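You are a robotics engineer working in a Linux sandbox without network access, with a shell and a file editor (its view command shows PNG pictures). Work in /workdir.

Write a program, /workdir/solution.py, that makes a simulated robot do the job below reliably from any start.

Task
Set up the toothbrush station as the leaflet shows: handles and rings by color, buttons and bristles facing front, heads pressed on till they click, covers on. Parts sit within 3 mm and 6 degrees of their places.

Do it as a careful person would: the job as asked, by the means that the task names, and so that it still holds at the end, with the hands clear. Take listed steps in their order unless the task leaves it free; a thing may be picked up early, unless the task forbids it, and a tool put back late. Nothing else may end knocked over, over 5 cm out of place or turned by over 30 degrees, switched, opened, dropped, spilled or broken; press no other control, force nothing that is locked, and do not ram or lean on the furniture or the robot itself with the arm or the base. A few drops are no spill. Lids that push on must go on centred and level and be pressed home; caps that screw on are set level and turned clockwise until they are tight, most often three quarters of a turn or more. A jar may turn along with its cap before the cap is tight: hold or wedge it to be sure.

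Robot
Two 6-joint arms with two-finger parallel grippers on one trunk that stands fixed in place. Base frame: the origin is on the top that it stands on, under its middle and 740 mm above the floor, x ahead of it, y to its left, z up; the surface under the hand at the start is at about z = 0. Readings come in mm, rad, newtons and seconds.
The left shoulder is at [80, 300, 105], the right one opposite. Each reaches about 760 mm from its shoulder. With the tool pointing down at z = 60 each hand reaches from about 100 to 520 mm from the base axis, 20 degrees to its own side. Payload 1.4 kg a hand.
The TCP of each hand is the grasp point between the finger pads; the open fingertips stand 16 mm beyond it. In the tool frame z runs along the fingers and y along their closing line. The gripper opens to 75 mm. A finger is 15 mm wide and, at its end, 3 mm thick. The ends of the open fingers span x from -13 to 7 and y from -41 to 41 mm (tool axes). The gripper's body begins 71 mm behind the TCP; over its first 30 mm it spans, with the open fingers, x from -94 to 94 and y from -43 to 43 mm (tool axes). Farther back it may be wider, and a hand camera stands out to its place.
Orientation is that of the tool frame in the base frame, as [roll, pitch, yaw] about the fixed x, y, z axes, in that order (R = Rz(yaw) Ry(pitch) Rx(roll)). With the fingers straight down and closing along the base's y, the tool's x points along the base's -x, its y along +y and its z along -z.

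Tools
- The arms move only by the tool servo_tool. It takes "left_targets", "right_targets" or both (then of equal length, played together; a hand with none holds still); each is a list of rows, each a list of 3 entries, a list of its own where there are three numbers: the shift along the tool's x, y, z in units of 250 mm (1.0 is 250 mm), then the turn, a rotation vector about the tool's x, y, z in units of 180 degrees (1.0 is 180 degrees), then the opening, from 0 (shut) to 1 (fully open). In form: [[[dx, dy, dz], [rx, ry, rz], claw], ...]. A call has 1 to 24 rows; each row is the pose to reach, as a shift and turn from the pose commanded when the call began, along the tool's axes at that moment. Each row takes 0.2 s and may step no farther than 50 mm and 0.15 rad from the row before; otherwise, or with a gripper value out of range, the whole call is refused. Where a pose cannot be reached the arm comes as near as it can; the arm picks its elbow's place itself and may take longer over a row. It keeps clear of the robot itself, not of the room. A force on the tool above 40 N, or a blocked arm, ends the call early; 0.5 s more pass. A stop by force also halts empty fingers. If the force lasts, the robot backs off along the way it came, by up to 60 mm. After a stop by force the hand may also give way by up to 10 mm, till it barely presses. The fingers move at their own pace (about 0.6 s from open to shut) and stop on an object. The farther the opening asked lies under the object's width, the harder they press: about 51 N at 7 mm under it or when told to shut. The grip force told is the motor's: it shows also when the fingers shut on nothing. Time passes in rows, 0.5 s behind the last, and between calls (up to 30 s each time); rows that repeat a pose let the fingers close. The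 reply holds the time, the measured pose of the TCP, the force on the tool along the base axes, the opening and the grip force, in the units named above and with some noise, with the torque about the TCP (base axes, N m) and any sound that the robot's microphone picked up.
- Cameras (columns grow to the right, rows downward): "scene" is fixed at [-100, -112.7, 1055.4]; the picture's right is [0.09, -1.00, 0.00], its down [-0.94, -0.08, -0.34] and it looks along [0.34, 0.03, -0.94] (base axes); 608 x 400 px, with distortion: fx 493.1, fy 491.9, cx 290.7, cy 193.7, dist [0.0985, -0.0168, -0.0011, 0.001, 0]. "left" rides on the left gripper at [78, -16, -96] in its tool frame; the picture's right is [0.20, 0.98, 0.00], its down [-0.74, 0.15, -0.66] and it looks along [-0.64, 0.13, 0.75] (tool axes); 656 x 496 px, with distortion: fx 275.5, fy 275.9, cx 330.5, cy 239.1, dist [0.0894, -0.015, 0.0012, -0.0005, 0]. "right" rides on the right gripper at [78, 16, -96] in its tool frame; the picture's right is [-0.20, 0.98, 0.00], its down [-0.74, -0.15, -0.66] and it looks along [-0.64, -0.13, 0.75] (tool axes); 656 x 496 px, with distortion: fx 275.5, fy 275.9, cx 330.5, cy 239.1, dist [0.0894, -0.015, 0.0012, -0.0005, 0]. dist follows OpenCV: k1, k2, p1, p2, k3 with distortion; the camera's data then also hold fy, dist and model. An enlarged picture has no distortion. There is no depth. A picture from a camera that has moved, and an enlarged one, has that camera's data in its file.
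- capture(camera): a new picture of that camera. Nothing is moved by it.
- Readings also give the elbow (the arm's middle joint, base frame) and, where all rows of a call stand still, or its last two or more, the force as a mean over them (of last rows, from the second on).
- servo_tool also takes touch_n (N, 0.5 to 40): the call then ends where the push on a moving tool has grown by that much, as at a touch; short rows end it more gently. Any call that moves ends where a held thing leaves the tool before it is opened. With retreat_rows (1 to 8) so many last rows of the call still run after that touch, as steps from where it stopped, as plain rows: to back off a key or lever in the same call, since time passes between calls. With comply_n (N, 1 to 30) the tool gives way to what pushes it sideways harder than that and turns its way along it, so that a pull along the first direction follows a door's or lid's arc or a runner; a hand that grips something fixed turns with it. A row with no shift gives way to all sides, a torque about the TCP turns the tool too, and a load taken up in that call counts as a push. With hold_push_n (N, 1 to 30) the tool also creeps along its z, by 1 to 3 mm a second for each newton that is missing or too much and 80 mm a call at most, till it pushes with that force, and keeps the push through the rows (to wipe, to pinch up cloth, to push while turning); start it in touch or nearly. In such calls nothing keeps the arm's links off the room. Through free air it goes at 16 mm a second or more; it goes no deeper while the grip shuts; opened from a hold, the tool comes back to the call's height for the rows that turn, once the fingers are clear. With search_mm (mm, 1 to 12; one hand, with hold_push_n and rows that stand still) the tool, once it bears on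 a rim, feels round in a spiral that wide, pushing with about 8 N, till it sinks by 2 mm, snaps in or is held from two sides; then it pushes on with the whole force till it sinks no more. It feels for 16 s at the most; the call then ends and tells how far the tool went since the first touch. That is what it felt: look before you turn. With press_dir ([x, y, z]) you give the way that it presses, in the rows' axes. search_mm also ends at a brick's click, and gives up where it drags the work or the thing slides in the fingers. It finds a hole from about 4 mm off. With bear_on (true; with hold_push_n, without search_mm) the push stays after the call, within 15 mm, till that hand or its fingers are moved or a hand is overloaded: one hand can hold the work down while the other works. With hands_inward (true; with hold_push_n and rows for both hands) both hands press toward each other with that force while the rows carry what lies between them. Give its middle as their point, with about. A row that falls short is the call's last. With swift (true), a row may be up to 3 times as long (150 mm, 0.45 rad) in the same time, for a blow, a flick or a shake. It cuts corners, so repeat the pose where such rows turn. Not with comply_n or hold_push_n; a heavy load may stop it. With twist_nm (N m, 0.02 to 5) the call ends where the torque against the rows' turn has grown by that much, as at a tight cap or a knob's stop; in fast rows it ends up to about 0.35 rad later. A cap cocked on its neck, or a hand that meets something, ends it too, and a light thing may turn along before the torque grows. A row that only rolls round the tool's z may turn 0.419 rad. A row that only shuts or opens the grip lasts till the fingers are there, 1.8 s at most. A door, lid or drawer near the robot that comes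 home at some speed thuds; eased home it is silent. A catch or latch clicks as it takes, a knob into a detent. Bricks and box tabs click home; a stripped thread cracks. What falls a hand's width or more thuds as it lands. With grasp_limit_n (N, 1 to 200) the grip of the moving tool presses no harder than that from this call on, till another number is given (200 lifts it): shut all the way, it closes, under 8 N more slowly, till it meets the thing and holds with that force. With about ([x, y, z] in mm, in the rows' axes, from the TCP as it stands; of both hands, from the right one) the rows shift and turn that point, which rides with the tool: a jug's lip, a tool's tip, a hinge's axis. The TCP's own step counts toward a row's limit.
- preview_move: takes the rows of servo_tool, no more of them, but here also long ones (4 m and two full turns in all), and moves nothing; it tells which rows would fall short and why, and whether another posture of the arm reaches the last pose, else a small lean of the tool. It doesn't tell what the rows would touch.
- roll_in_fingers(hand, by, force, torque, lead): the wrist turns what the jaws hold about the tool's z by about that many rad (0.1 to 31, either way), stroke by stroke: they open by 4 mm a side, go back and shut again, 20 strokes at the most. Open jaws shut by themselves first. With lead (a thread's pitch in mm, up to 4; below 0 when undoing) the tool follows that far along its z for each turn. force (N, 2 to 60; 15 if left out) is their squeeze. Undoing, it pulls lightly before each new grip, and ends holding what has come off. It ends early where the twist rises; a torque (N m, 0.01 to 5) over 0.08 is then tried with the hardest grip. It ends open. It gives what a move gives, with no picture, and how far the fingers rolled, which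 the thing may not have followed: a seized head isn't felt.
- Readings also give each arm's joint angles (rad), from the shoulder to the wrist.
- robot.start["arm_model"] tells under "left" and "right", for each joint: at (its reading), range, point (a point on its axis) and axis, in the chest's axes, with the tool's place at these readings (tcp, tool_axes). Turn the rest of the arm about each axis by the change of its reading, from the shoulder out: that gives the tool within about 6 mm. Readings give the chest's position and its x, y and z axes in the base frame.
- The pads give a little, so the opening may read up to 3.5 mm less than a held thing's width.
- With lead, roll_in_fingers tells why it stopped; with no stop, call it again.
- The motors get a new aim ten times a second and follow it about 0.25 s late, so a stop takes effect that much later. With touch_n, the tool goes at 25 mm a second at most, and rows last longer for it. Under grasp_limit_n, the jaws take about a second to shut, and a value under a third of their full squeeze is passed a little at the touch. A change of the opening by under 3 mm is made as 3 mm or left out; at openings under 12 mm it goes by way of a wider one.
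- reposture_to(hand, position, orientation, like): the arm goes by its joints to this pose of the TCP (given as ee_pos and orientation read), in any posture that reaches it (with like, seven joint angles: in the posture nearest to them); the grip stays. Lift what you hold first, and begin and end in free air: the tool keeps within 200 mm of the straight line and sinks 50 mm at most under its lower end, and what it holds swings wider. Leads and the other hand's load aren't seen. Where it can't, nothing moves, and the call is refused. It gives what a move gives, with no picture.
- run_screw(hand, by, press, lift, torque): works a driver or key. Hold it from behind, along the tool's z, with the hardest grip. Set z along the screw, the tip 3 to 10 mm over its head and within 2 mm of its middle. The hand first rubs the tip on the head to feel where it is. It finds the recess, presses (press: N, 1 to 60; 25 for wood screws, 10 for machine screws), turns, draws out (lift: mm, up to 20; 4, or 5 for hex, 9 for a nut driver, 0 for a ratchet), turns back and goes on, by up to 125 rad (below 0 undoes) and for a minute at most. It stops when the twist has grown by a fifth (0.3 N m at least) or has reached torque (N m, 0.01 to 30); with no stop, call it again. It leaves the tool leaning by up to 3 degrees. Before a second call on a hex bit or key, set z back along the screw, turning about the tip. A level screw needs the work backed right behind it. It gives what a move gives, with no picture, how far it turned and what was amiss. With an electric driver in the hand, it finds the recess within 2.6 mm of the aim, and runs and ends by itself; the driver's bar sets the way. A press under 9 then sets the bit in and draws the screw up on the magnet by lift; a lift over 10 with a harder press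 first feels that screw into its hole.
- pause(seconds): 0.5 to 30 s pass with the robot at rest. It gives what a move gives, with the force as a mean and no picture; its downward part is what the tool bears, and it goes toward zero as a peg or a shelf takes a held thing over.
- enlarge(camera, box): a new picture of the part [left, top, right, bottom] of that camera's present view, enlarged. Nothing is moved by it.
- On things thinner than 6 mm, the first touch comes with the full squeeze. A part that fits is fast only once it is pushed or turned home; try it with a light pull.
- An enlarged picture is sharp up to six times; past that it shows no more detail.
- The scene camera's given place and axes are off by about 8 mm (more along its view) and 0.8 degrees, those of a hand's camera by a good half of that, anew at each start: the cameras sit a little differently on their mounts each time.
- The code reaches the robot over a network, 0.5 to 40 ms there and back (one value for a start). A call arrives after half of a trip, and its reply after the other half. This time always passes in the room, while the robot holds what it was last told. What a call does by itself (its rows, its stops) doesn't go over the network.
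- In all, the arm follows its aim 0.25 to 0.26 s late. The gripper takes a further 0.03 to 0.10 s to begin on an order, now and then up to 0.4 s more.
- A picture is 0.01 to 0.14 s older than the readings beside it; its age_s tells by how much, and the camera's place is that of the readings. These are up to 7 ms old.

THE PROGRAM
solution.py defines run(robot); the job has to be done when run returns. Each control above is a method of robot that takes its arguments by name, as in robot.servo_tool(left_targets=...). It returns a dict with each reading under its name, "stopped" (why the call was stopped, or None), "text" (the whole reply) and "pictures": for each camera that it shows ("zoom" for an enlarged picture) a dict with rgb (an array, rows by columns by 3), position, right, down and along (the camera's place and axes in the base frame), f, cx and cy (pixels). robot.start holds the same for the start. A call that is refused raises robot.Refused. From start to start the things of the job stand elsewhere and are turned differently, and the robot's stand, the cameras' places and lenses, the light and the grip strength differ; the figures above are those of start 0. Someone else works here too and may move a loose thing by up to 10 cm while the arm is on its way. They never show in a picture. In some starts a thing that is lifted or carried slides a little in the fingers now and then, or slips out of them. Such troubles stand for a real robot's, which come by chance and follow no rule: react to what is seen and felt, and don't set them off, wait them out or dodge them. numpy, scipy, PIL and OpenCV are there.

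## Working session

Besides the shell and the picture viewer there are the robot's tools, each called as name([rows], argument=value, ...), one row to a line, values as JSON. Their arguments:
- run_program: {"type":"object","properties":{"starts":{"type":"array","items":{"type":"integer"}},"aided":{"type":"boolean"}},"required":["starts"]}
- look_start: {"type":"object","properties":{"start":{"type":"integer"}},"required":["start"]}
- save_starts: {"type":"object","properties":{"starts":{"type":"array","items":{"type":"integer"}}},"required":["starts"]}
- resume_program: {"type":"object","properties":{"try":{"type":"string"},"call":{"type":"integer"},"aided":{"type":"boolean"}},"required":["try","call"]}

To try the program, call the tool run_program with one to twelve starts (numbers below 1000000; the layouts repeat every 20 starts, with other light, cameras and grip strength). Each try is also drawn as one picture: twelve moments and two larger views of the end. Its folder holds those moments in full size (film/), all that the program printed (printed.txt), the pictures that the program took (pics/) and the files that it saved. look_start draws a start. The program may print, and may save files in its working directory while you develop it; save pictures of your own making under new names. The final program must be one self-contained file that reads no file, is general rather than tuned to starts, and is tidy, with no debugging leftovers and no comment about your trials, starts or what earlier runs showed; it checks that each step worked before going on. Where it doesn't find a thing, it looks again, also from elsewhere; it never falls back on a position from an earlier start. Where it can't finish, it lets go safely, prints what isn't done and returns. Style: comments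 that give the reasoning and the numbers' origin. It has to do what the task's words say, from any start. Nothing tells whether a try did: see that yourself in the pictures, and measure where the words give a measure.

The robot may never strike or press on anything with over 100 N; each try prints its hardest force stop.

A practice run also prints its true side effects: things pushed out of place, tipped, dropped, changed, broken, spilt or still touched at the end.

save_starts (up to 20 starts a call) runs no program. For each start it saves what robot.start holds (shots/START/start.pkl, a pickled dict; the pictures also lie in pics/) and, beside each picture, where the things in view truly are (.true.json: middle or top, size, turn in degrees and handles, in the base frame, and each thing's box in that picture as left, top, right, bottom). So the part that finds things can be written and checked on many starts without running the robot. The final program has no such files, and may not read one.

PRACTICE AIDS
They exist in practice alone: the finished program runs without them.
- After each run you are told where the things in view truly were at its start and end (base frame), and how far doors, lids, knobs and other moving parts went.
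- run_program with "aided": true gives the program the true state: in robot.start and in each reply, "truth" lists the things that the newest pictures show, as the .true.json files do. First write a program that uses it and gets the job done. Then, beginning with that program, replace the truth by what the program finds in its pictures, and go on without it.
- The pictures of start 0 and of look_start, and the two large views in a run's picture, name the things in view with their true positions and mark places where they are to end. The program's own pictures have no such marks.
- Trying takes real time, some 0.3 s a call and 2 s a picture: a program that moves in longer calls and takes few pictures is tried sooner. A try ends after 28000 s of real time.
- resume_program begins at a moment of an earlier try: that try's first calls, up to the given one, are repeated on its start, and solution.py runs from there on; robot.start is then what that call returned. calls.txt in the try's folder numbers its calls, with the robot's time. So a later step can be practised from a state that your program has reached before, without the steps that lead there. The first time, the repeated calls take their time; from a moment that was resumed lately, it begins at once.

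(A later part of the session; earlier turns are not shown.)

run_program(starts=[140,141,142,143,144,145,146,147,148,149,150,151], aided=false)

```text
start 140: the program ran to its end; ended at 1409 s after 1189 calls; force stops 0; side effects: none; picture: runs/044_start140/film.png
truly, at the start (base frame, mm): toothbrush station middle [306.0, -97.0, 18.0], turned -84.0 degrees; drip insert middle [236.0, -435.0, 12.0], turned -101.0 degrees; rinsing tumbler middle [318.0, -518.0, 40.0], turned -101.0 degrees; travel toothpaste middle [345.0, -385.0, 47.0], turned -101.0 degrees; floss pot middle [332.0, -450.0, 21.0], turned -101.0 degrees; blue brush handle middle [403.0, 160.0, 74.0], turned -90.0 degrees; blue name ring middle [282.0, 220.0, 9.0], turned -90.0 degrees; bristle cover middle [222.0, 265.0, 19.0], turned 28.0 degrees; pink brush handle middle [403.0, 280.0, 74.0], turned -90.0 degrees; pink name ring middle [282.0, 100.0, 9.0], turned -90.0 degrees; bristle cover middle [225.0, 220.0, 19.0], turned -90.0 degrees; green brush handle middle [403.0, 100.0, 74.0], turned -90.0 degrees; green name ring middle [282.0, 280.0, 9.0], turned -90.0 degrees; bristle cover middle [225.0, 160.0, 19.0], turned -90.0 degrees; orange brush handle middle [403.0, 220.0, 74.0], turned -90.0 degrees; orange name ring middle [282.0, 160.0, 9.0], turned -90.0 degrees
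truly, at the end (base frame, mm): toothbrush station middle [208.0, -15.0, 18.0], turned -179.0 degrees; drip insert middle [207.0, 15.0, 20.0], turned -179.0 degrees; rinsing tumbler middle [262.0, 16.0, 52.0], turned -60.0 degrees; travel toothpaste middle [200.0, 16.0, 59.0], turned 180.0 degrees; floss pot middle [148.0, 14.0, 33.0], turned -78.0 degrees; blue brush handle middle [304.0, -52.0, 82.0], turned -179.0 degrees; blue name ring middle [305.0, -52.0, 129.0], turned 156.0 degrees; bristle cover middle [114.0, -50.0, 188.0], turned 0.0 degrees; pink brush handle middle [240.0, -52.0, 82.0], turned 180.0 degrees; pink name ring middle [240.0, -52.0, 129.0], turned -174.0 degrees; bristle cover middle [177.0, -51.0, 188.0], turned -179.0 degrees; green brush handle middle [176.0, -53.0, 82.0], turned 180.0 degrees; green name ring middle [176.0, -54.0, 129.0], turned -163.0 degrees; bristle cover middle [304.0, -49.0, 188.0], turned -180.0 degrees; orange brush handle middle [113.0, -54.0, 82.0], turned -179.0 degrees; orange name ring middle [113.0, -55.0, 129.0], turned -147.0 degrees
The station is set up.

start 141: the program ran to its end; ended at 1493 s after 1225 calls; force stops 0; side effects: none; picture: runs/044_start141/film.png
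truly, at the start (base frame, mm): toothbrush station middle [275.0, -80.0, 18.0], turned -16.0 degrees; drip insert middle [235.0, -459.0, 12.0], turned -82.0 degrees; rinsing tumbler middle [320.0, -529.0, 40.0], turned 113.0 degrees; travel toothpaste middle [320.0, -376.0, 47.0], turned -82.0 degrees; floss pot middle [309.0, -437.0, 21.0], turned 26.0 degrees; blue brush handle middle [403.0, 160.0, 74.0], turned -90.0 degrees; blue name ring middle [282.0, 220.0, 9.0], turned -90.0 degrees; bristle cover middle [212.0, 283.0, 19.0], turned 11.0 degrees; pink brush handle middle [403.0, 280.0, 74.0], turned -90.0 degrees; pink name ring middle [276.0, 107.0, 9.0], turned -73.0 degrees; bristle cover middle [225.0, 220.0, 19.0], turned -90.0 degrees; green brush handle middle [403.0, 100.0, 74.0], turned -90.0 degrees; green name ring middle [282.0, 280.0, 9.0], turned -90.0 degrees; bristle cover middle [225.0, 160.0, 19.0], turned -90.0 degrees; orange brush handle middle [403.0, 220.0, 74.0], turned -90.0 degrees; orange name ring middle [288.0, 175.0, 9.0], turned 151.0 degrees
truly, at the end (base frame, mm): toothbrush station middle [207.0, -18.0, 18.0], turned 180.0 degrees; drip insert middle [208.0, 12.0, 20.0], turned 180.0 degrees; rinsing tumbler middle [262.0, 12.0, 52.0], turned 157.0 degrees; travel toothpaste middle [202.0, 13.0, 59.0], turned 178.0 degrees; floss pot middle [147.0, 13.0, 33.0], turned 42.0 degrees; blue brush handle middle [303.0, -56.0, 82.0], turned 179.0 degrees; blue name ring middle [303.0, -55.0, 129.0], turned -144.0 degrees; bristle cover middle [111.0, -52.0, 188.0], turned 1.0 degrees; pink brush handle middle [239.0, -56.0, 82.0], turned 179.0 degrees; pink name ring middle [239.0, -55.0, 129.0], turned -129.0 degrees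; bristle cover middle [176.0, -52.0, 188.0], turned 180.0 degrees; green brush handle middle [175.0, -56.0, 82.0], turned 179.0 degrees; green name ring middle [175.0, -55.0, 129.0], turned 166.0 degrees; bristle cover middle [304.0, -53.0, 188.0], turned 178.0 degrees; orange brush handle middle [112.0, -56.0, 82.0], turned -180.0 degrees; orange name ring middle [111.0, -55.0, 129.0], turned 87.0 degrees
The station is set up.

start 142: the program ran to its end; ended at 98 s after 52 calls; force stops 0; side effects: none; picture: runs/044_start142/film.png
truly, at the start (base frame, mm): toothbrush station middle [303.0, -217.0, 18.0], turned -91.0 degrees; drip insert middle [236.0, -555.0, 12.0], turned -82.0 degrees; rinsing tumbler middle [341.0, -608.0, 40.0], turned -82.0 degrees; travel toothpaste middle [323.0, -473.0, 47.0], turned -82.0 degrees; floss pot middle [332.0, -538.0, 21.0], turned -82.0 degrees; blue brush handle middle [401.0, 65.0, 74.0], turned -88.0 degrees; blue name ring middle [279.0, 122.0, 9.0], turned -88.0 degrees; bristle cover middle [220.0, 180.0, 19.0], turned -88.0 degrees; pink brush handle middle [398.0, 185.0, 74.0], turned -88.0 degrees; pink name ring middle [282.0, 2.0, 9.0], turned -88.0 degrees; bristle cover middle [206.0, 128.0, 19.0], turned 37.0 degrees; green brush handle middle [403.0, 5.0, 74.0], turned -88.0 degrees; green name ring middle [266.0, 164.0, 9.0], turned 104.0 degrees; bristle cover middle [223.0, 80.0, 19.0], turned -124.0 degrees; orange brush handle middle [400.0, 125.0, 74.0], turned -88.0 degrees; orange name ring middle [280.0, 62.0, 9.0], turned -88.0 degrees
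truly, at the end (base frame, mm): toothbrush station middle [248.0, -194.0, 18.0], turned -164.0 degrees; drip insert middle [236.0, -555.0, 12.0], turned -82.0 degrees; rinsing tumbler middle [341.0, -608.0, 40.0], turned -82.0 degrees; travel toothpaste middle [323.0, -473.0, 47.0], turned -82.0 degrees; floss pot middle [332.0, -538.0, 21.0], turned -82.0 degrees; blue brush handle middle [401.0, 65.0, 74.0], turned -88.0 degrees; blue name ring middle [279.0, 122.0, 9.0], turned -88.0 degrees; bristle cover middle [220.0, 180.0, 19.0], turned -88.0 degrees; pink brush handle middle [398.0, 185.0, 74.0], turned -88.0 degrees; pink name ring middle [282.0, 2.0, 9.0], turned -88.0 degrees; bristle cover middle [206.0, 128.0, 19.0], turned 37.0 degrees; green brush handle middle [403.0, 5.0, 74.0], turned -88.0 degrees; green name ring middle [266.0, 164.0, 9.0], turned 104.0 degrees; bristle cover middle [223.0, 80.0, 19.0], turned -124.0 degrees; orange brush handle middle [400.0, 125.0, 74.0], turned -88.0 degrees; orange name ring middle [280.0, 62.0, 9.0], turned -88.0 degrees
Stopped: the station's bar can't be gripped.
Not done: blue handle, pink handle, green handle, orange handle, blue ring, pink ring, green ring, orange ring, head of the blue brush, head of the pink brush, head of the green brush, head of the orange brush, cover of the blue brush, cover of the pink brush, cover of the green brush, cover of the orange brush, drip insert, tumbler, toothpaste, floss.

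start 143: the program ran to its end; ended at 1338 s after 1113 calls; force stops 0; side effects: none; picture: runs/044_start143/film.png
truly, at the start (base frame, mm): toothbrush station middle [292.0, -64.0, 18.0], turned 164.0 degrees; drip insert middle [232.0, -452.0, 12.0], turned -95.0 degrees; rinsing tumbler middle [323.0, -526.0, 40.0], turned -95.0 degrees; travel toothpaste middle [335.0, -391.0, 47.0], turned -95.0 degrees; floss pot middle [329.0, -457.0, 21.0], turned -95.0 degrees; blue brush handle middle [403.0, 160.0, 74.0], turned -90.0 degrees; blue name ring middle [282.0, 220.0, 9.0], turned -90.0 degrees; bristle cover middle [227.0, 295.0, 19.0], turned -26.0 degrees; pink brush handle middle [403.0, 280.0, 74.0], turned -90.0 degrees; pink name ring middle [282.0, 100.0, 9.0], turned -90.0 degrees; bristle cover middle [244.0, 213.0, 19.0], turned 129.0 degrees; green brush handle middle [403.0, 100.0, 74.0], turned -90.0 degrees; green name ring middle [270.0, 291.0, 9.0], turned 34.0 degrees; bristle cover middle [225.0, 160.0, 19.0], turned -90.0 degrees; orange brush handle middle [403.0, 220.0, 74.0], turned -90.0 degrees; orange name ring middle [282.0, 160.0, 9.0], turned -90.0 degrees
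truly, at the end (base frame, mm): toothbrush station middle [205.0, -20.0, 18.0], turned -178.0 degrees; drip insert middle [205.0, 10.0, 20.0], turned -178.0 degrees; rinsing tumbler middle [261.0, 12.0, 52.0], turned -67.0 degrees; travel toothpaste middle [198.0, 10.0, 59.0], turned 1.0 degrees; floss pot middle [144.0, 8.0, 33.0], turned -53.0 degrees; blue brush handle middle [302.0, -55.0, 82.0], turned -178.0 degrees; blue name ring middle [303.0, -55.0, 129.0], turned 158.0 degrees; bristle cover middle [110.0, -57.0, 188.0], turned -179.0 degrees; pink brush handle middle [238.0, -57.0, 82.0], turned -179.0 degrees; pink name ring middle [238.0, -57.0, 129.0], turned -145.0 degrees; bristle cover middle [237.0, -53.0, 188.0], turned 0.0 degrees; green brush handle middle [174.0, -59.0, 82.0], turned -178.0 degrees; green name ring middle [174.0, -59.0, 129.0], turned -138.0 degrees; bristle cover middle [301.0, -51.0, 188.0], turned -178.0 degrees; orange brush handle middle [110.0, -60.0, 82.0], turned -178.0 degrees; orange name ring middle [111.0, -61.0, 129.0], turned -152.0 degrees
The station is set up.

start 144: the program ran to its end; ended at 1452 s after 1235 calls; force stops 0; side effects: none; picture: runs/044_start144/film.png
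truly, at the start (base frame, mm): toothbrush station middle [282.0, -116.0, 18.0], turned -120.0 degrees; drip insert middle [231.0, -459.0, 12.0], turned -86.0 degrees; rinsing tumbler middle [332.0, -518.0, 40.0], turned -86.0 degrees; travel toothpaste middle [322.0, -382.0, 47.0], turned -86.0 degrees; floss pot middle [327.0, -448.0, 21.0], turned -86.0 degrees; blue brush handle middle [403.0, 160.0, 74.0], turned -90.0 degrees; blue name ring middle [282.0, 220.0, 9.0], turned -90.0 degrees; bristle cover middle [225.0, 280.0, 19.0], turned -90.0 degrees; pink brush handle middle [403.0, 280.0, 74.0], turned -90.0 degrees; pink name ring middle [282.0, 100.0, 9.0], turned -90.0 degrees; bristle cover middle [225.0, 220.0, 19.0], turned -90.0 degrees; green brush handle middle [403.0, 100.0, 74.0], turned -90.0 degrees; green name ring middle [270.0, 282.0, 9.0], turned 138.0 degrees; bristle cover middle [225.0, 160.0, 19.0], turned -90.0 degrees; orange brush handle middle [403.0, 220.0, 74.0], turned -90.0 degrees; orange name ring middle [282.0, 160.0, 9.0], turned -90.0 degrees
truly, at the end (base frame, mm): toothbrush station middle [220.0, -17.0, 18.0], turned -179.0 degrees; drip insert middle [219.0, 13.0, 20.0], turned -179.0 degrees; rinsing tumbler middle [274.0, 13.0, 52.0], turned -44.0 degrees; travel toothpaste middle [212.0, 13.0, 59.0], turned 179.0 degrees; floss pot middle [159.0, 13.0, 33.0], turned -44.0 degrees; blue brush handle middle [316.0, -54.0, 82.0], turned -179.0 degrees; blue name ring middle [316.0, -54.0, 129.0], turned -143.0 degrees; bristle cover middle [124.0, -52.0, 188.0], turned 179.0 degrees; pink brush handle middle [252.0, -55.0, 82.0], turned -180.0 degrees; pink name ring middle [252.0, -55.0, 129.0], turned -140.0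 degrees; bristle cover middle [188.0, -53.0, 188.0], turned -179.0 degrees; green brush handle middle [188.0, -56.0, 82.0], turned -179.0 degrees; green name ring middle [188.0, -55.0, 129.0], turned 41.0 degrees; bristle cover middle [315.0, -50.0, 188.0], turned -179.0 degrees; orange brush handle middle [124.0, -56.0, 82.0], turned 180.0 degrees; orange name ring middle [124.0, -56.0, 129.0], turned -149.0 degrees
The station is set up.

start 145: the program ran to its end; ended at 1454 s after 1210 calls; force stops 0; side effects: none; picture: runs/044_start145/film.png
truly, at the start (base frame, mm): toothbrush station middle [306.0, -85.0, 18.0], turned 103.0 degrees; drip insert middle [239.0, -412.0, 12.0], turned -105.0 degrees; rinsing tumbler middle [294.0, -491.0, 40.0], turned 62.0 degrees; travel toothpaste middle [351.0, -370.0, 47.0], turned -105.0 degrees; floss pot middle [334.0, -434.0, 21.0], turned -105.0 degrees; blue brush handle middle [403.0, 210.0, 74.0], turned -90.0 degrees; blue name ring middle [282.0, 270.0, 9.0], turned -90.0 degrees; bristle cover middle [225.0, 330.0, 19.0], turned -90.0 degrees; pink brush handle middle [403.0, 330.0, 74.0], turned -90.0 degrees; pink name ring middle [290.0, 159.0, 9.0], turned -128.0 degrees; bristle cover middle [225.0, 270.0, 19.0], turned -90.0 degrees; green brush handle middle [403.0, 150.0, 74.0], turned -90.0 degrees; green name ring middle [282.0, 330.0, 9.0], turned -90.0 degrees; bristle cover middle [225.0, 210.0, 19.0], turned -90.0 degrees; orange brush handle middle [403.0, 270.0, 74.0], turned -90.0 degrees; orange name ring middle [282.0, 210.0, 9.0], turned -90.0 degrees
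truly, at the end (base frame, mm): toothbrush station middle [221.0, 35.0, 18.0], turned 178.0 degrees; drip insert middle [222.0, 65.0, 20.0], turned 178.0 degrees; rinsing tumbler middle [276.0, 64.0, 52.0], turned 96.0 degrees; travel toothpaste middle [215.0, 66.0, 59.0], turned 176.0 degrees; floss pot middle [161.0, 68.0, 33.0], turned -110.0 degrees; blue brush handle middle [316.0, -7.0, 82.0], turned 176.0 degrees; blue name ring middle [316.0, -6.0, 129.0], turned 161.0 degrees; bristle cover middle [123.0, 5.0, 188.0], turned 177.0 degrees; pink brush handle middle [252.0, -4.0, 82.0], turned 178.0 degrees; pink name ring middle [252.0, -4.0, 129.0], turned -180.0 degrees; bristle cover middle [187.0, 1.0, 188.0], turned 178.0 degrees; green brush handle middle [187.0, -2.0, 82.0], turned 175.0 degrees; green name ring middle [187.0, -1.0, 129.0], turned 154.0 degrees; bristle cover middle [252.0, -1.0, 188.0], turned 177.0 degrees; orange brush handle middle [123.0, 1.0, 82.0], turned 178.0 degrees; orange name ring middle [123.0, 1.0, 129.0], turned 156.0 degrees
The station is set up.

start 146: the program ran to its end; ended at 1504 s after 1214 calls; force stops 0; side effects: none; picture: runs/044_start146/film.png
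truly, at the start (base frame, mm): toothbrush station middle [277.0, -86.0, 18.0], turned -78.0 degrees; drip insert middle [236.0, -399.0, 12.0], turned -93.0 degrees; rinsing tumbler middle [330.0, -469.0, 40.0], turned -93.0 degrees; travel toothpaste middle [336.0, -333.0, 47.0], turned -93.0 degrees; floss pot middle [333.0, -399.0, 21.0], turned -93.0 degrees; blue brush handle middle [403.0, 210.0, 74.0], turned -90.0 degrees; blue name ring middle [282.0, 270.0, 9.0], turned -90.0 degrees; bristle cover middle [225.0, 330.0, 19.0], turned -90.0 degrees; pink brush handle middle [403.0, 330.0, 74.0], turned -90.0 degrees; pink name ring middle [282.0, 150.0, 9.0], turned -90.0 degrees; bristle cover middle [225.0, 270.0, 19.0], turned -90.0 degrees; green brush handle middle [403.0, 150.0, 74.0], turned -90.0 degrees; green name ring middle [270.0, 340.0, 9.0], turned 147.0 degrees; bristle cover middle [211.0, 195.0, 19.0], turned -116.0 degrees; orange brush handle middle [403.0, 270.0, 74.0], turned -90.0 degrees; orange name ring middle [282.0, 210.0, 9.0], turned -90.0 degrees
truly, at the end (base frame, mm): toothbrush station middle [217.0, 31.0, 18.0], turned 179.0 degrees; drip insert middle [216.0, 60.0, 20.0], turned 179.0 degrees; rinsing tumbler middle [272.0, 60.0, 52.0], turned -52.0 degrees; travel toothpaste middle [211.0, 61.0, 59.0], turned 177.0 degrees; floss pot middle [157.0, 62.0, 33.0], turned -101.0 degrees; blue brush handle middle [312.0, -9.0, 82.0], turned 179.0 degrees; blue name ring middle [312.0, -8.0, 129.0], turned 164.0 degrees; bristle cover middle [248.0, -4.0, 188.0], turned 179.0 degrees; pink brush handle middle [248.0, -8.0, 82.0], turned 177.0 degrees; pink name ring middle [248.0, -8.0, 129.0], turned -134.0 degrees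; bristle cover middle [120.0, -2.0, 188.0], turned 179.0 degrees; green brush handle middle [183.0, -6.0, 82.0], turned -180.0 degrees; green name ring middle [183.0, -6.0, 129.0], turned -37.0 degrees; bristle cover middle [183.0, -3.0, 188.0], turned 180.0 degrees; orange brush handle middle [120.0, -5.0, 82.0], turned 179.0 degrees; orange name ring middle [120.0, -6.0, 129.0], turned -158.0 degrees
The station is set up.

start 147: the program ran to its end; ended at 1473 s after 1231 calls; force stops 0; side effects: none; picture: runs/044_start147/film.png
truly, at the start (base frame, mm): toothbrush station middle [267.0, -64.0, 18.0], turned -175.0 degrees; drip insert middle [233.0, -441.0, 12.0], turned -90.0 degrees; rinsing tumbler middle [330.0, -507.0, 40.0], turned -90.0 degrees; travel toothpaste middle [331.0, -371.0, 47.0], turned -90.0 degrees; floss pot middle [330.0, -437.0, 21.0], turned -90.0 degrees; blue brush handle middle [403.0, 160.0, 74.0], turned -90.0 degrees; blue name ring middle [282.0, 220.0, 9.0], turned -90.0 degrees; bristle cover middle [218.0, 298.0, 19.0], turned 98.0 degrees; pink brush handle middle [403.0, 280.0, 74.0], turned -90.0 degrees; pink name ring middle [282.0, 100.0, 9.0], turned -90.0 degrees; bristle cover middle [225.0, 220.0, 19.0], turned -90.0 degrees; green brush handle middle [403.0, 100.0, 74.0], turned -90.0 degrees; green name ring middle [282.0, 280.0, 9.0], turned -90.0 degrees; bristle cover middle [216.0, 145.0, 19.0], turned 100.0 degrees; orange brush handle middle [403.0, 220.0, 74.0], turned -90.0 degrees; orange name ring middle [282.0, 160.0, 9.0], turned -90.0 degrees
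truly, at the end (base frame, mm): toothbrush station middle [220.0, -17.0, 18.0], turned 177.0 degrees; drip insert middle [221.0, 13.0, 20.0], turned 177.0 degrees; rinsing tumbler middle [277.0, 10.0, 52.0], turned -47.0 degrees; travel toothpaste middle [214.0, 13.0, 59.0], turned 175.0 degrees; floss pot middle [161.0, 17.0, 33.0], turned -32.0 degrees; blue brush handle middle [314.0, -60.0, 82.0], turned 178.0 degrees; blue name ring middle [314.0, -61.0, 129.0], turned 155.0 degrees; bristle cover middle [124.0, -48.0, 188.0], turned -4.0 degrees; pink brush handle middle [250.0, -57.0, 82.0], turned 177.0 degrees; pink name ring middle [250.0, -57.0, 129.0], turned -130.0 degrees; bristle cover middle [187.0, -50.0, 188.0], turned 176.0 degrees; green brush handle middle [186.0, -54.0, 82.0], turned 175.0 degrees; green name ring middle [187.0, -54.0, 129.0], turned 176.0 degrees; bristle cover middle [313.0, -56.0, 188.0], turned -3.0 degrees; orange brush handle middle [123.0, -51.0, 82.0], turned 176.0 degrees; orange name ring middle [123.0, -51.0, 129.0], turned -153.0 degrees
The station is set up.

start 148: the program ran to its end; ended at 1609 s after 1350 calls; force stops 0; side effects: none; picture: runs/044_start148/film.png
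truly, at the start (base frame, mm): toothbrush station middle [293.0, -147.0, 18.0], turned -76.0 degrees; drip insert middle [239.0, -423.0, 12.0], turned -94.0 degrees; rinsing tumbler middle [332.0, -495.0, 40.0], turned -94.0 degrees; travel toothpaste middle [340.0, -359.0, 47.0], turned -94.0 degrees; floss pot middle [336.0, -425.0, 21.0], turned -94.0 degrees; blue brush handle middle [403.0, 160.0, 74.0], turned -90.0 degrees; blue name ring middle [282.0, 220.0, 9.0], turned -90.0 degrees; bristle cover middle [225.0, 280.0, 19.0], turned -90.0 degrees; pink brush handle middle [403.0, 280.0, 74.0], turned -90.0 degrees; pink name ring middle [282.0, 100.0, 9.0], turned -90.0 degrees; bristle cover middle [225.0, 220.0, 19.0], turned -90.0 degrees; green brush handle middle [403.0, 100.0, 74.0], turned -90.0 degrees; green name ring middle [274.0, 298.0, 9.0], turned -157.0 degrees; bristle cover middle [225.0, 160.0, 19.0], turned -90.0 degrees; orange brush handle middle [403.0, 220.0, 74.0], turned -90.0 degrees; orange name ring middle [269.0, 174.0, 9.0], turned -172.0 degrees
truly, at the end (base frame, mm): toothbrush station middle [211.0, -15.0, 18.0], turned 177.0 degrees; drip insert middle [213.0, 15.0, 20.0], turned 177.0 degrees; rinsing tumbler middle [268.0, 11.0, 52.0], turned -67.0 degrees; travel toothpaste middle [206.0, 16.0, 59.0], turned 174.0 degrees; floss pot middle [153.0, 19.0, 33.0], turned -69.0 degrees; blue brush handle middle [305.0, -58.0, 82.0], turned 176.0 degrees; blue name ring middle [305.0, -58.0, 129.0], turned 152.0 degrees; bristle cover middle [114.0, -44.0, 188.0], turned 176.0 degrees; pink brush handle middle [241.0, -54.0, 82.0], turned 176.0 degrees; pink name ring middle [241.0, -55.0, 129.0], turned -153.0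 degrees; bristle cover middle [178.0, -46.0, 188.0], turned 178.0 degrees; green brush handle middle [177.0, -50.0, 82.0], turned 177.0 degrees; green name ring middle [177.0, -51.0, 129.0], turned 29.0 degrees; bristle cover middle [307.0, -53.0, 188.0], turned 176.0 degrees; orange brush handle middle [113.0, -47.0, 82.0], turned 176.0 degrees; orange name ring middle [113.0, -47.0, 129.0], turned 124.0 degrees
The station is set up.

start 149: the program ran to its end; ended at 1533 s after 1235 calls; force stops 0; side effects: none; picture: runs/044_start149/film.png
truly, at the start (base frame, mm): toothbrush station middle [246.0, -135.0, 18.0], turned -83.0 degrees; drip insert middle [232.0, -427.0, 12.0], turned -89.0 degrees; rinsing tumbler middle [330.0, -492.0, 40.0], turned -89.0 degrees; travel toothpaste middle [329.0, -356.0, 47.0], turned -89.0 degrees; floss pot middle [230.0, -563.0, 17.0], turned -31.0 degrees; blue brush handle middle [403.0, 160.0, 74.0], turned -90.0 degrees; blue name ring middle [282.0, 220.0, 9.0], turned -90.0 degrees; bristle cover middle [225.0, 280.0, 19.0], turned -90.0 degrees; pink brush handle middle [403.0, 280.0, 74.0], turned -90.0 degrees; pink name ring middle [282.0, 100.0, 9.0], turned -90.0 degrees; bristle cover middle [225.0, 220.0, 19.0], turned -90.0 degrees; green brush handle middle [403.0, 100.0, 74.0], turned -90.0 degrees; green name ring middle [282.0, 280.0, 9.0], turned -90.0 degrees; bristle cover middle [227.0, 174.0, 19.0], turned 0.0 degrees; orange brush handle middle [403.0, 220.0, 74.0], turned -90.0 degrees; orange name ring middle [282.0, 160.0, 9.0], turned -90.0 degrees
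truly, at the end (base frame, mm): toothbrush station middle [207.0, -14.0, 18.0], turned -178.0 degrees; drip insert middle [207.0, 16.0, 20.0], turned -178.0 degrees; rinsing tumbler middle [261.0, 19.0, 52.0], turned -51.0 degrees; travel toothpaste middle [201.0, 16.0, 59.0], turned -179.0 degrees; floss pot middle [147.0, 15.0, 33.0], turned 33.0 degrees; blue brush handle middle [305.0, -48.0, 82.0], turned -178.0 degrees; blue name ring middle [305.0, -47.0, 129.0], turned -144.0 degrees; bristle cover middle [113.0, -51.0, 188.0], turned -179.0 degrees; pink brush handle middle [240.0, -50.0, 82.0], turned -178.0 degrees; pink name ring middle [241.0, -50.0, 129.0], turned -87.0 degrees; bristle cover middle [178.0, -48.0, 188.0], turned -179.0 degrees; green brush handle middle [177.0, -52.0, 82.0], turned -178.0 degrees; green name ring middle [176.0, -53.0, 129.0], turned 155.0 degrees; bristle cover middle [239.0, -46.0, 188.0], turned 2.0 degrees; orange brush handle middle [114.0, -55.0, 82.0], turned -176.0 degrees; orange name ring middle [113.0, -55.0, 129.0], turned -173.0 degrees
The station is set up.

start 150: the program ran to its end; ended at 1386 s after 1176 calls; force stops 0; side effects: none; picture: runs/044_start150/film.png
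truly, at the start (base frame, mm): toothbrush station middle [275.0, -107.0, 18.0], turned 153.0 degrees; drip insert middle [245.0, -436.0, 12.0], turned 97.0 degrees; rinsing tumbler middle [334.0, -502.0, 40.0], turned -89.0 degrees; travel toothpaste middle [331.0, -366.0, 47.0], turned -89.0 degrees; floss pot middle [332.0, -432.0, 21.0], turned -89.0 degrees; blue brush handle middle [401.0, 169.0, 74.0], turned -90.0 degrees; blue name ring middle [280.0, 228.0, 9.0], turned -90.0 degrees; bristle cover middle [223.0, 288.0, 19.0], turned -90.0 degrees; pink brush handle middle [401.0, 289.0, 74.0], turned -90.0 degrees; pink name ring middle [271.0, 118.0, 9.0], turned -81.0 degrees; bristle cover middle [223.0, 228.0, 19.0], turned -90.0 degrees; green brush handle middle [401.0, 109.0, 74.0], turned -90.0 degrees; green name ring middle [280.0, 288.0, 9.0], turned -90.0 degrees; bristle cover middle [223.0, 168.0, 19.0], turned -90.0 degrees; orange brush handle middle [401.0, 229.0, 74.0], turned -90.0 degrees; orange name ring middle [280.0, 168.0, 9.0], turned -90.0 degrees
truly, at the end (base frame, mm): toothbrush station middle [209.0, -17.0, 18.0], turned -176.0 degrees; drip insert middle [207.0, 12.0, 20.0], turned -176.0 degrees; rinsing tumbler middle [263.0, 16.0, 52.0], turned -46.0 degrees; travel toothpaste middle [201.0, 13.0, 59.0], turned 4.0 degrees; floss pot middle [148.0, 9.0, 33.0], turned -42.0 degrees; blue brush handle middle [308.0, -48.0, 82.0], turned -177.0 degrees; blue name ring middle [308.0, -48.0, 129.0], turned 164.0 degrees; bristle cover middle [116.0, -59.0, 188.0], turned -178.0 degrees; pink brush handle middle [244.0, -53.0, 82.0], turned -176.0 degrees; pink name ring middle [244.0, -54.0, 129.0], turned -137.0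 degrees; bristle cover middle [179.0, -54.0, 188.0], turned -176.0 degrees; green brush handle middle [180.0, -57.0, 82.0], turned -177.0 degrees; green name ring middle [179.0, -58.0, 129.0], turned 166.0 degrees; bristle cover middle [309.0, -45.0, 188.0], turned -177.0 degrees; orange brush handle middle [117.0, -62.0, 82.0], turned -177.0 degrees; orange name ring middle [116.0, -62.0, 129.0], turned -135.0 degrees
The station is set up.

start 151: the program ran to its end; ended at 1486 s after 1218 calls; force stops 0; side effects: none; picture: runs/044_start151/film.png
truly, at the start (base frame, mm): toothbrush station middle [213.0, -154.0, 18.0], turned -90.0 degrees; drip insert middle [189.0, -454.0, 12.0], turned -87.0 degrees; rinsing tumbler middle [265.0, -531.0, 40.0], turned 21.0 degrees; travel toothpaste middle [281.0, -378.0, 47.0], turned -87.0 degrees; floss pot middle [285.0, -444.0, 21.0], turned -87.0 degrees; blue brush handle middle [353.0, 160.0, 74.0], turned -90.0 degrees; blue name ring middle [231.0, 236.0, 9.0], turned -3.0 degrees; bristle cover middle [175.0, 280.0, 19.0], turned -90.0 degrees; pink brush handle middle [353.0, 280.0, 74.0], turned -90.0 degrees; pink name ring middle [232.0, 100.0, 9.0], turned -90.0 degrees; bristle cover middle [175.0, 220.0, 19.0], turned -90.0 degrees; green brush handle middle [353.0, 100.0, 74.0], turned -90.0 degrees; green name ring middle [234.0, 294.0, 9.0], turned -134.0 degrees; bristle cover middle [175.0, 160.0, 19.0], turned -90.0 degrees; orange brush handle middle [353.0, 220.0, 74.0], turned -90.0 degrees; orange name ring middle [220.0, 172.0, 9.0], turned 105.0 degrees
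truly, at the end (base frame, mm): toothbrush station middle [212.0, -20.0, 18.0], turned -177.0 degrees; drip insert middle [211.0, 10.0, 20.0], turned -177.0 degrees; rinsing tumbler middle [267.0, 13.0, 52.0], turned 96.0 degrees; travel toothpaste middle [205.0, 9.0, 59.0], turned 3.0 degrees; floss pot middle [151.0, 7.0, 33.0], turned -51.0 degrees; blue brush handle middle [310.0, -53.0, 82.0], turned -178.0 degrees; blue name ring middle [310.0, -53.0, 129.0], turned -128.0 degrees; bristle cover middle [117.0, -59.0, 188.0], turned -178.0 degrees; pink brush handle middle [246.0, -56.0, 82.0], turned -177.0 degrees; pink name ring middle [246.0, -56.0, 129.0], turned -122.0 degrees; bristle cover middle [183.0, -55.0, 188.0], turned -178.0 degrees; green brush handle middle [182.0, -59.0, 82.0], turned -178.0 degrees; green name ring middle [182.0, -59.0, 129.0], turned 51.0 degrees; bristle cover middle [309.0, -49.0, 188.0], turned -178.0 degrees; orange brush handle middle [118.0, -63.0, 82.0], turned -177.0 degrees; orange name ring middle [118.0, -63.0, 129.0], turned 97.0 degrees
The station is set up.
```

```bash
cd /workdir && cmp solution.py bak/solution_run044.py && ls runs/044_start142 runs/044_start142/pics && cat runs/044_start142/calls.txt | awk '{printf "%s:%s ",$1,$4}' && cat src/h_station.py
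```

```text
runs/044_start142:
calls.txt
film
film.png
pics
printed.txt
solution.py

runs/044_start142/pics:
000_left.json
000_left.png
000_right.json
000_right.png
000_scene.json
000_scene.png
003_right.json
003_right.png
006_right.json
006_right.png
009_right.json
009_right.png
012_right.json
012_right.png
014_right.json
014_right.png
020_left.json
020_left.png
022_left.json
022_left.png
025_left.json
025_left.png
029_right.json
029_right.png
033_left.json
033_left.png
034_zoom.json
034_zoom.png
035_zoom.json
035_zoom.png
036_zoom.json
036_zoom.png
037_zoom.json
037_zoom.png
043_right.json
043_right.png
065_right.json
065_right.png
1:servo_tool 2:servo_tool 3:capture 4:servo_tool 5:capture 6:servo_tool 7:capture 8:servo_tool 9:capture 10:servo_tool 11:capture 12:servo_tool 13:servo_tool 14:servo_tool 15:capture 16:servo_tool 17:capture 18:servo_tool 19:capture 20:servo_tool 21:servo_tool 22:capture 23:servo_tool 24:servo_tool 25:capture 26:enlarge 27:enlarge 28:enlarge 29:enlarge 30:servo_tool 31:servo_tool 32:servo_tool 33:capture 34:servo_tool 35:servo_tool 36:servo_tool 37:servo_tool 38:servo_tool 39:servo_tool 40:servo_tool 41:servo_tool 42:servo_tool 43:servo_tool 44:servo_tool 45:servo_tool 46:servo_tool 47:servo_tool 48:servo_tool 49:servo_tool 50:servo_tool 51:capture 52:servo_tool 

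# ----------------------------------------------------------------------------------------------
# Step 1: the station
# ----------------------------------------------------------------------------------------------
def survey_handles(bench):
    """Finds the handles, and from their row the tray."""
    arm = bench.left
    for handle in bench.handles:
        handle.pose, handle.lost = None, True
    views = ((370, 190), -10), ((370, 110), -20), ((360, 280), 0), ((370, 190), -45), ((370, 190), 25)
    # Till the tray is known, its collars hide a sixth of the handles' outlines unawares.
    for lenient, (point, azimuth) in itertools.product((bench.tray.pose is None, True), views):
        bench.lenient, missing = lenient, [handle for handle in bench.handles if handle.pose is None]
        if missing and bench.view(arm, np.array([*point, 50.0]), 190, azimuth, 28):
            scan(bench, arm, missing, np.array([380.0, 190, 0]), 220)
    feet = [handle.pose[:3, 3] for handle in bench.handles if handle.pose is not None]
    if len(feet) < 4:
        raise Trouble("the handles can't be found")
    feet = np.array(sorted(feet, key=lambda foot: -foot[1]))
    row = feet[3] - feet[0]
    tray = bench.tray.pose = upright(feet.mean(0) * [1, 1, 0], np.degrees(np.arctan2(row[1], row[0])))
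    # Bins and cloths stand some way past the tray's left rim.
    bench.zones["bins"] = Thing([Piece(slab((300, 400), (0, 135), at=(-335, -60)))], tray)
    bench.zones["brushes"] = Thing([Piece(slab((220, 28), (0, 146))), Piece(slab((200, 16), (0, 71), at=(0, -64))),
                                    Piece(slab((250, 130), (0, 35), at=(0, -150)))], tray)


def survey(bench, arm, parts, zone_name, views):
    """Finds parts, so that the hands can keep clear of them, and drops the zone that stood in for them.

    Each view is a point, the hand's distance from it, and its turn from the shoulder's azimuth."""
    bench.lenient = False
    for point, distance, turn in views:
        missing = [part for part in parts if part.pose is None]
        if missing and bench.view(arm, point, distance, bench.radial(arm, point) + turn, 15):
            scan(bench, arm, missing, bench.home_of(missing[0]), 210)
    bench.lenient = True
    for part in parts:
        if part.pose is None:
            with contextlib.suppress(Lost):  # it may show once others are out of the way
                search(bench, part)
    del bench.zones[zone_name]


def station_goal(bench):
    """Where the station is best worked on: its front along the tray's right rim."""
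    rim = carry(bench.tray.pose, [[125, 37, 0], [125, -213, 0]])[:, 1].min()
    # 15 mm from the rim, and as near as keeps it 30 mm from the trunk's foot, which is 50 mm in radius.
    beside = np.clip(15 - rim, 0, 50)
    return upright([135 + np.sqrt(80 ** 2 - beside ** 2), rim - 85.0, 0], 180)


def pull_along(arm, path):
    """Takes the hand through a level path against the friction of what it drags."""
    lag, twist = np.zeros(3), 0.0
    # The soft wrist trails by up to 15 mm and 8 degrees: each stretch makes up for the last one's lag.
    for goals in [path[i:i + 4] for i in range(1, len(path), 4)] + [path[-1:]] * 3:
        pull = 3 * unit((goals[-1][:3, 3] - arm.tool[:3, 3]) * [1, 1, 0])
        if arm.move(*[pose(T[:3, 3] + lag, rot(twist * UP) @ T[:3, :3]) for T in goals], step=20, force=pull):
            return
        log('  drag',goals[-1][:3,3]-arm.tool[:3,3],np.degrees(rotvec(goals[-1][:3,:3]@arm.tool[:3,:3].T)),arm.force,round(arm.opening,1))
        lag = np.clip(lag + 0.7 * (goals[-1][:3, 3] - arm.tool[:3, 3]) * [1, 1, 0], -20, 20)
        twist = np.clip(twist + 0.7 * rotvec(goals[-1][:3, :3] @ arm.tool[:3, :3].T)[2], -0.2, 0.2)


def drag_station(bench, waypoints):
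    """Grips the station's bar with the right hand and slides it toward the last waypoint, as far as
    the wrist can roll."""
    arm, station = bench.right, bench.station
    path = [station.pose]
    for waypoint in waypoints:
        distance, angle = gap(path[-1], waypoint)
        path += [blend(path[-1], waypoint, share)
                 for share in np.linspace(0, 1, int(max(distance / 12, angle / 0.09)) + 2)[1:]]
    # The tips go 15 mm down the bar's sides, which keeps them 4 mm over the fence.
    grips = [hand_pose(ROW_MIDDLE + UP, azimuth, 0) for azimuth in (0, 180)]
    space = bench.space(arm, [station, bench.zones.get("station")])

    def steps(grip):
        for i, where in enumerate(path):
            q, mark = space.comfortable(where @ grip)
            if mark < 0.3 or space.clearance(q, 60 if i else 75) < 5:
                return i
        return len(path)

    grip = max(grips, key=steps)
    path = path[:steps(grip)]
    if len(path) < 2:
        raise Trouble("the station's bar can't be gripped")
    bench.travel(arm, shifted(station.pose @ grip, 55 * UP), 75)
    seen = Thing(STATION, station.pose)
    picture = arm.look()
    fit([(picture, seen)], [Freedom(seen, (5, 5, 3), (1, 1, 2), carry(seen.pose, ROW_MIDDLE))], (6, 4, 2, 1))
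    if picture.support(seen)[0] < 0.5:
        return
    goal = upright(seen.pose[:3, 3], yaw_of(seen.pose)) @ grip
    arm.settle(shifted(goal, 25 * UP), within=2)
    # A grip that is wider than the bar has caught the fence after all.
    for rise in (0, 4):
        arm.grip(75)
        arm.move(shifted(goal, rise * UP), step=8)
        arm.grip(0)
        if arm.opening < 60:
            break
    log('gripped',arm.opening, seen.pose[:3,3],station.pose[:3,3],len(path))
    bench.last_drag = len(bench.sightings)
    if abs(arm.opening - 56) < 5:
        with contextlib.suppress(Blocked):
            pull_along(arm, [shifted(where @ grip, (arm.tool[2, 3] - (path[0] @ grip)[2, 3]) * UP) for where in path])
        station.pose = upright((arm.tool @ inverse(grip))[:3, 3] * [1, 1, 0], yaw_of(arm.tool @ inverse(grip)))
    arm.relax()
    arm.grip(75)
    arm.move(shifted(arm.tool, 55 * UP), step=15)


def place_station(bench):
    """Slides the station on the table until it faces the brush tray."""
    goal = station_goal(bench)
    # Turning, it sweeps a circle of 152 mm: that fits between the trays, the trunk and the leaflet.
    hub = np.array([240.0, goal[1, 3] - 77.0, 0])
    for attempt in range(8):
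        now = bench.station.pose
        distance, angle = gap(now, goal)
        log('station',now[:3,3],yaw_of(now),'goal',goal[:3,3])
        # The soft arm can't make the last small corrections, and the work doesn't depend on them.
        if distance < 6 + 2 * attempt and angle < np.radians(3 + attempt / 2):
            return
        turning = [upright(hub, yaw_of(now)), upright(hub, 180)] if angle > np.radians(12) else []
        with contextlib.suppress(Blocked):  # the next grip goes on from wherever this one has got to
            drag_station(bench, turning + [goal])
        bench.locate_station(bench.right)
    raise Trouble("the station can't be turned toward the tray")


def fetch_station_back(bench):
    """Slides the station back if it has been moved while it is still empty. Loaded, it is worked on where it is."""
    if not any(part.seated for part in bench.parts) and gap(bench.station.pose, station_goal(bench))[0] > 30:
        bench.park(bench.left)
        place_station(bench)
        bench.park(bench.right)


def set_up(bench):
    left, right = bench.arms
    if not bench.wake(right, [(260, -110), (260, -40), (260, -200), (200, -110), (320, -110)]):
        raise Trouble("the station can't be found")
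    bench.calibrate(right, [(130, -45, 20), (130, 45, 20), (150, 0, 42), (90, 0, 8)])
    bench.park(right)
    bench.wake(left, [carry(bench.station.pose, ROW_MIDDLE)[:2] + [0, shift] for shift in (0, 60, 120)])
    bench.calibrate(left, [(170, -30, 35), (150, 25, 30)])
    for arm in (right, left, right):
        if not bench.tied:
            bench.park(bench.other(arm))
            bench.locate_station(arm)
    bench.park(right)
    survey_handles(bench)
    bench.park(left)
    place_station(bench)
    survey(bench, right, bench.sundries, "sundries",
           [(SUNDRIES_GROUND + [*shift, 30], 165, turn) for shift, turn in
            (((15, 20), 0), ((15, -80), 0), ((-60, 70), -35), ((40, -20), 35), ((-50, -90), 25), ((0, 110), -35))])
    del bench.zones["station"]
    bench.calibrate(left, [(130, -20, 20), (140, -45, 38), (120, 25, 25), (70, -10, 30)])
    fetch_station_back(bench)
    survey_handles(bench)  # again, now that the arm is known better
    survey(bench, left, bench.rings + bench.covers + bench.heads, "brushes",
           [(carry(bench.tray.pose, [*place, 20]), 140, turn) for place, turn in
            (((0, -115), 15), ((0, -30), 15), ((-50, -170), -30), ((50, -170), 40), ((-70, -90), 20), ((70, -90), 0))])
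```

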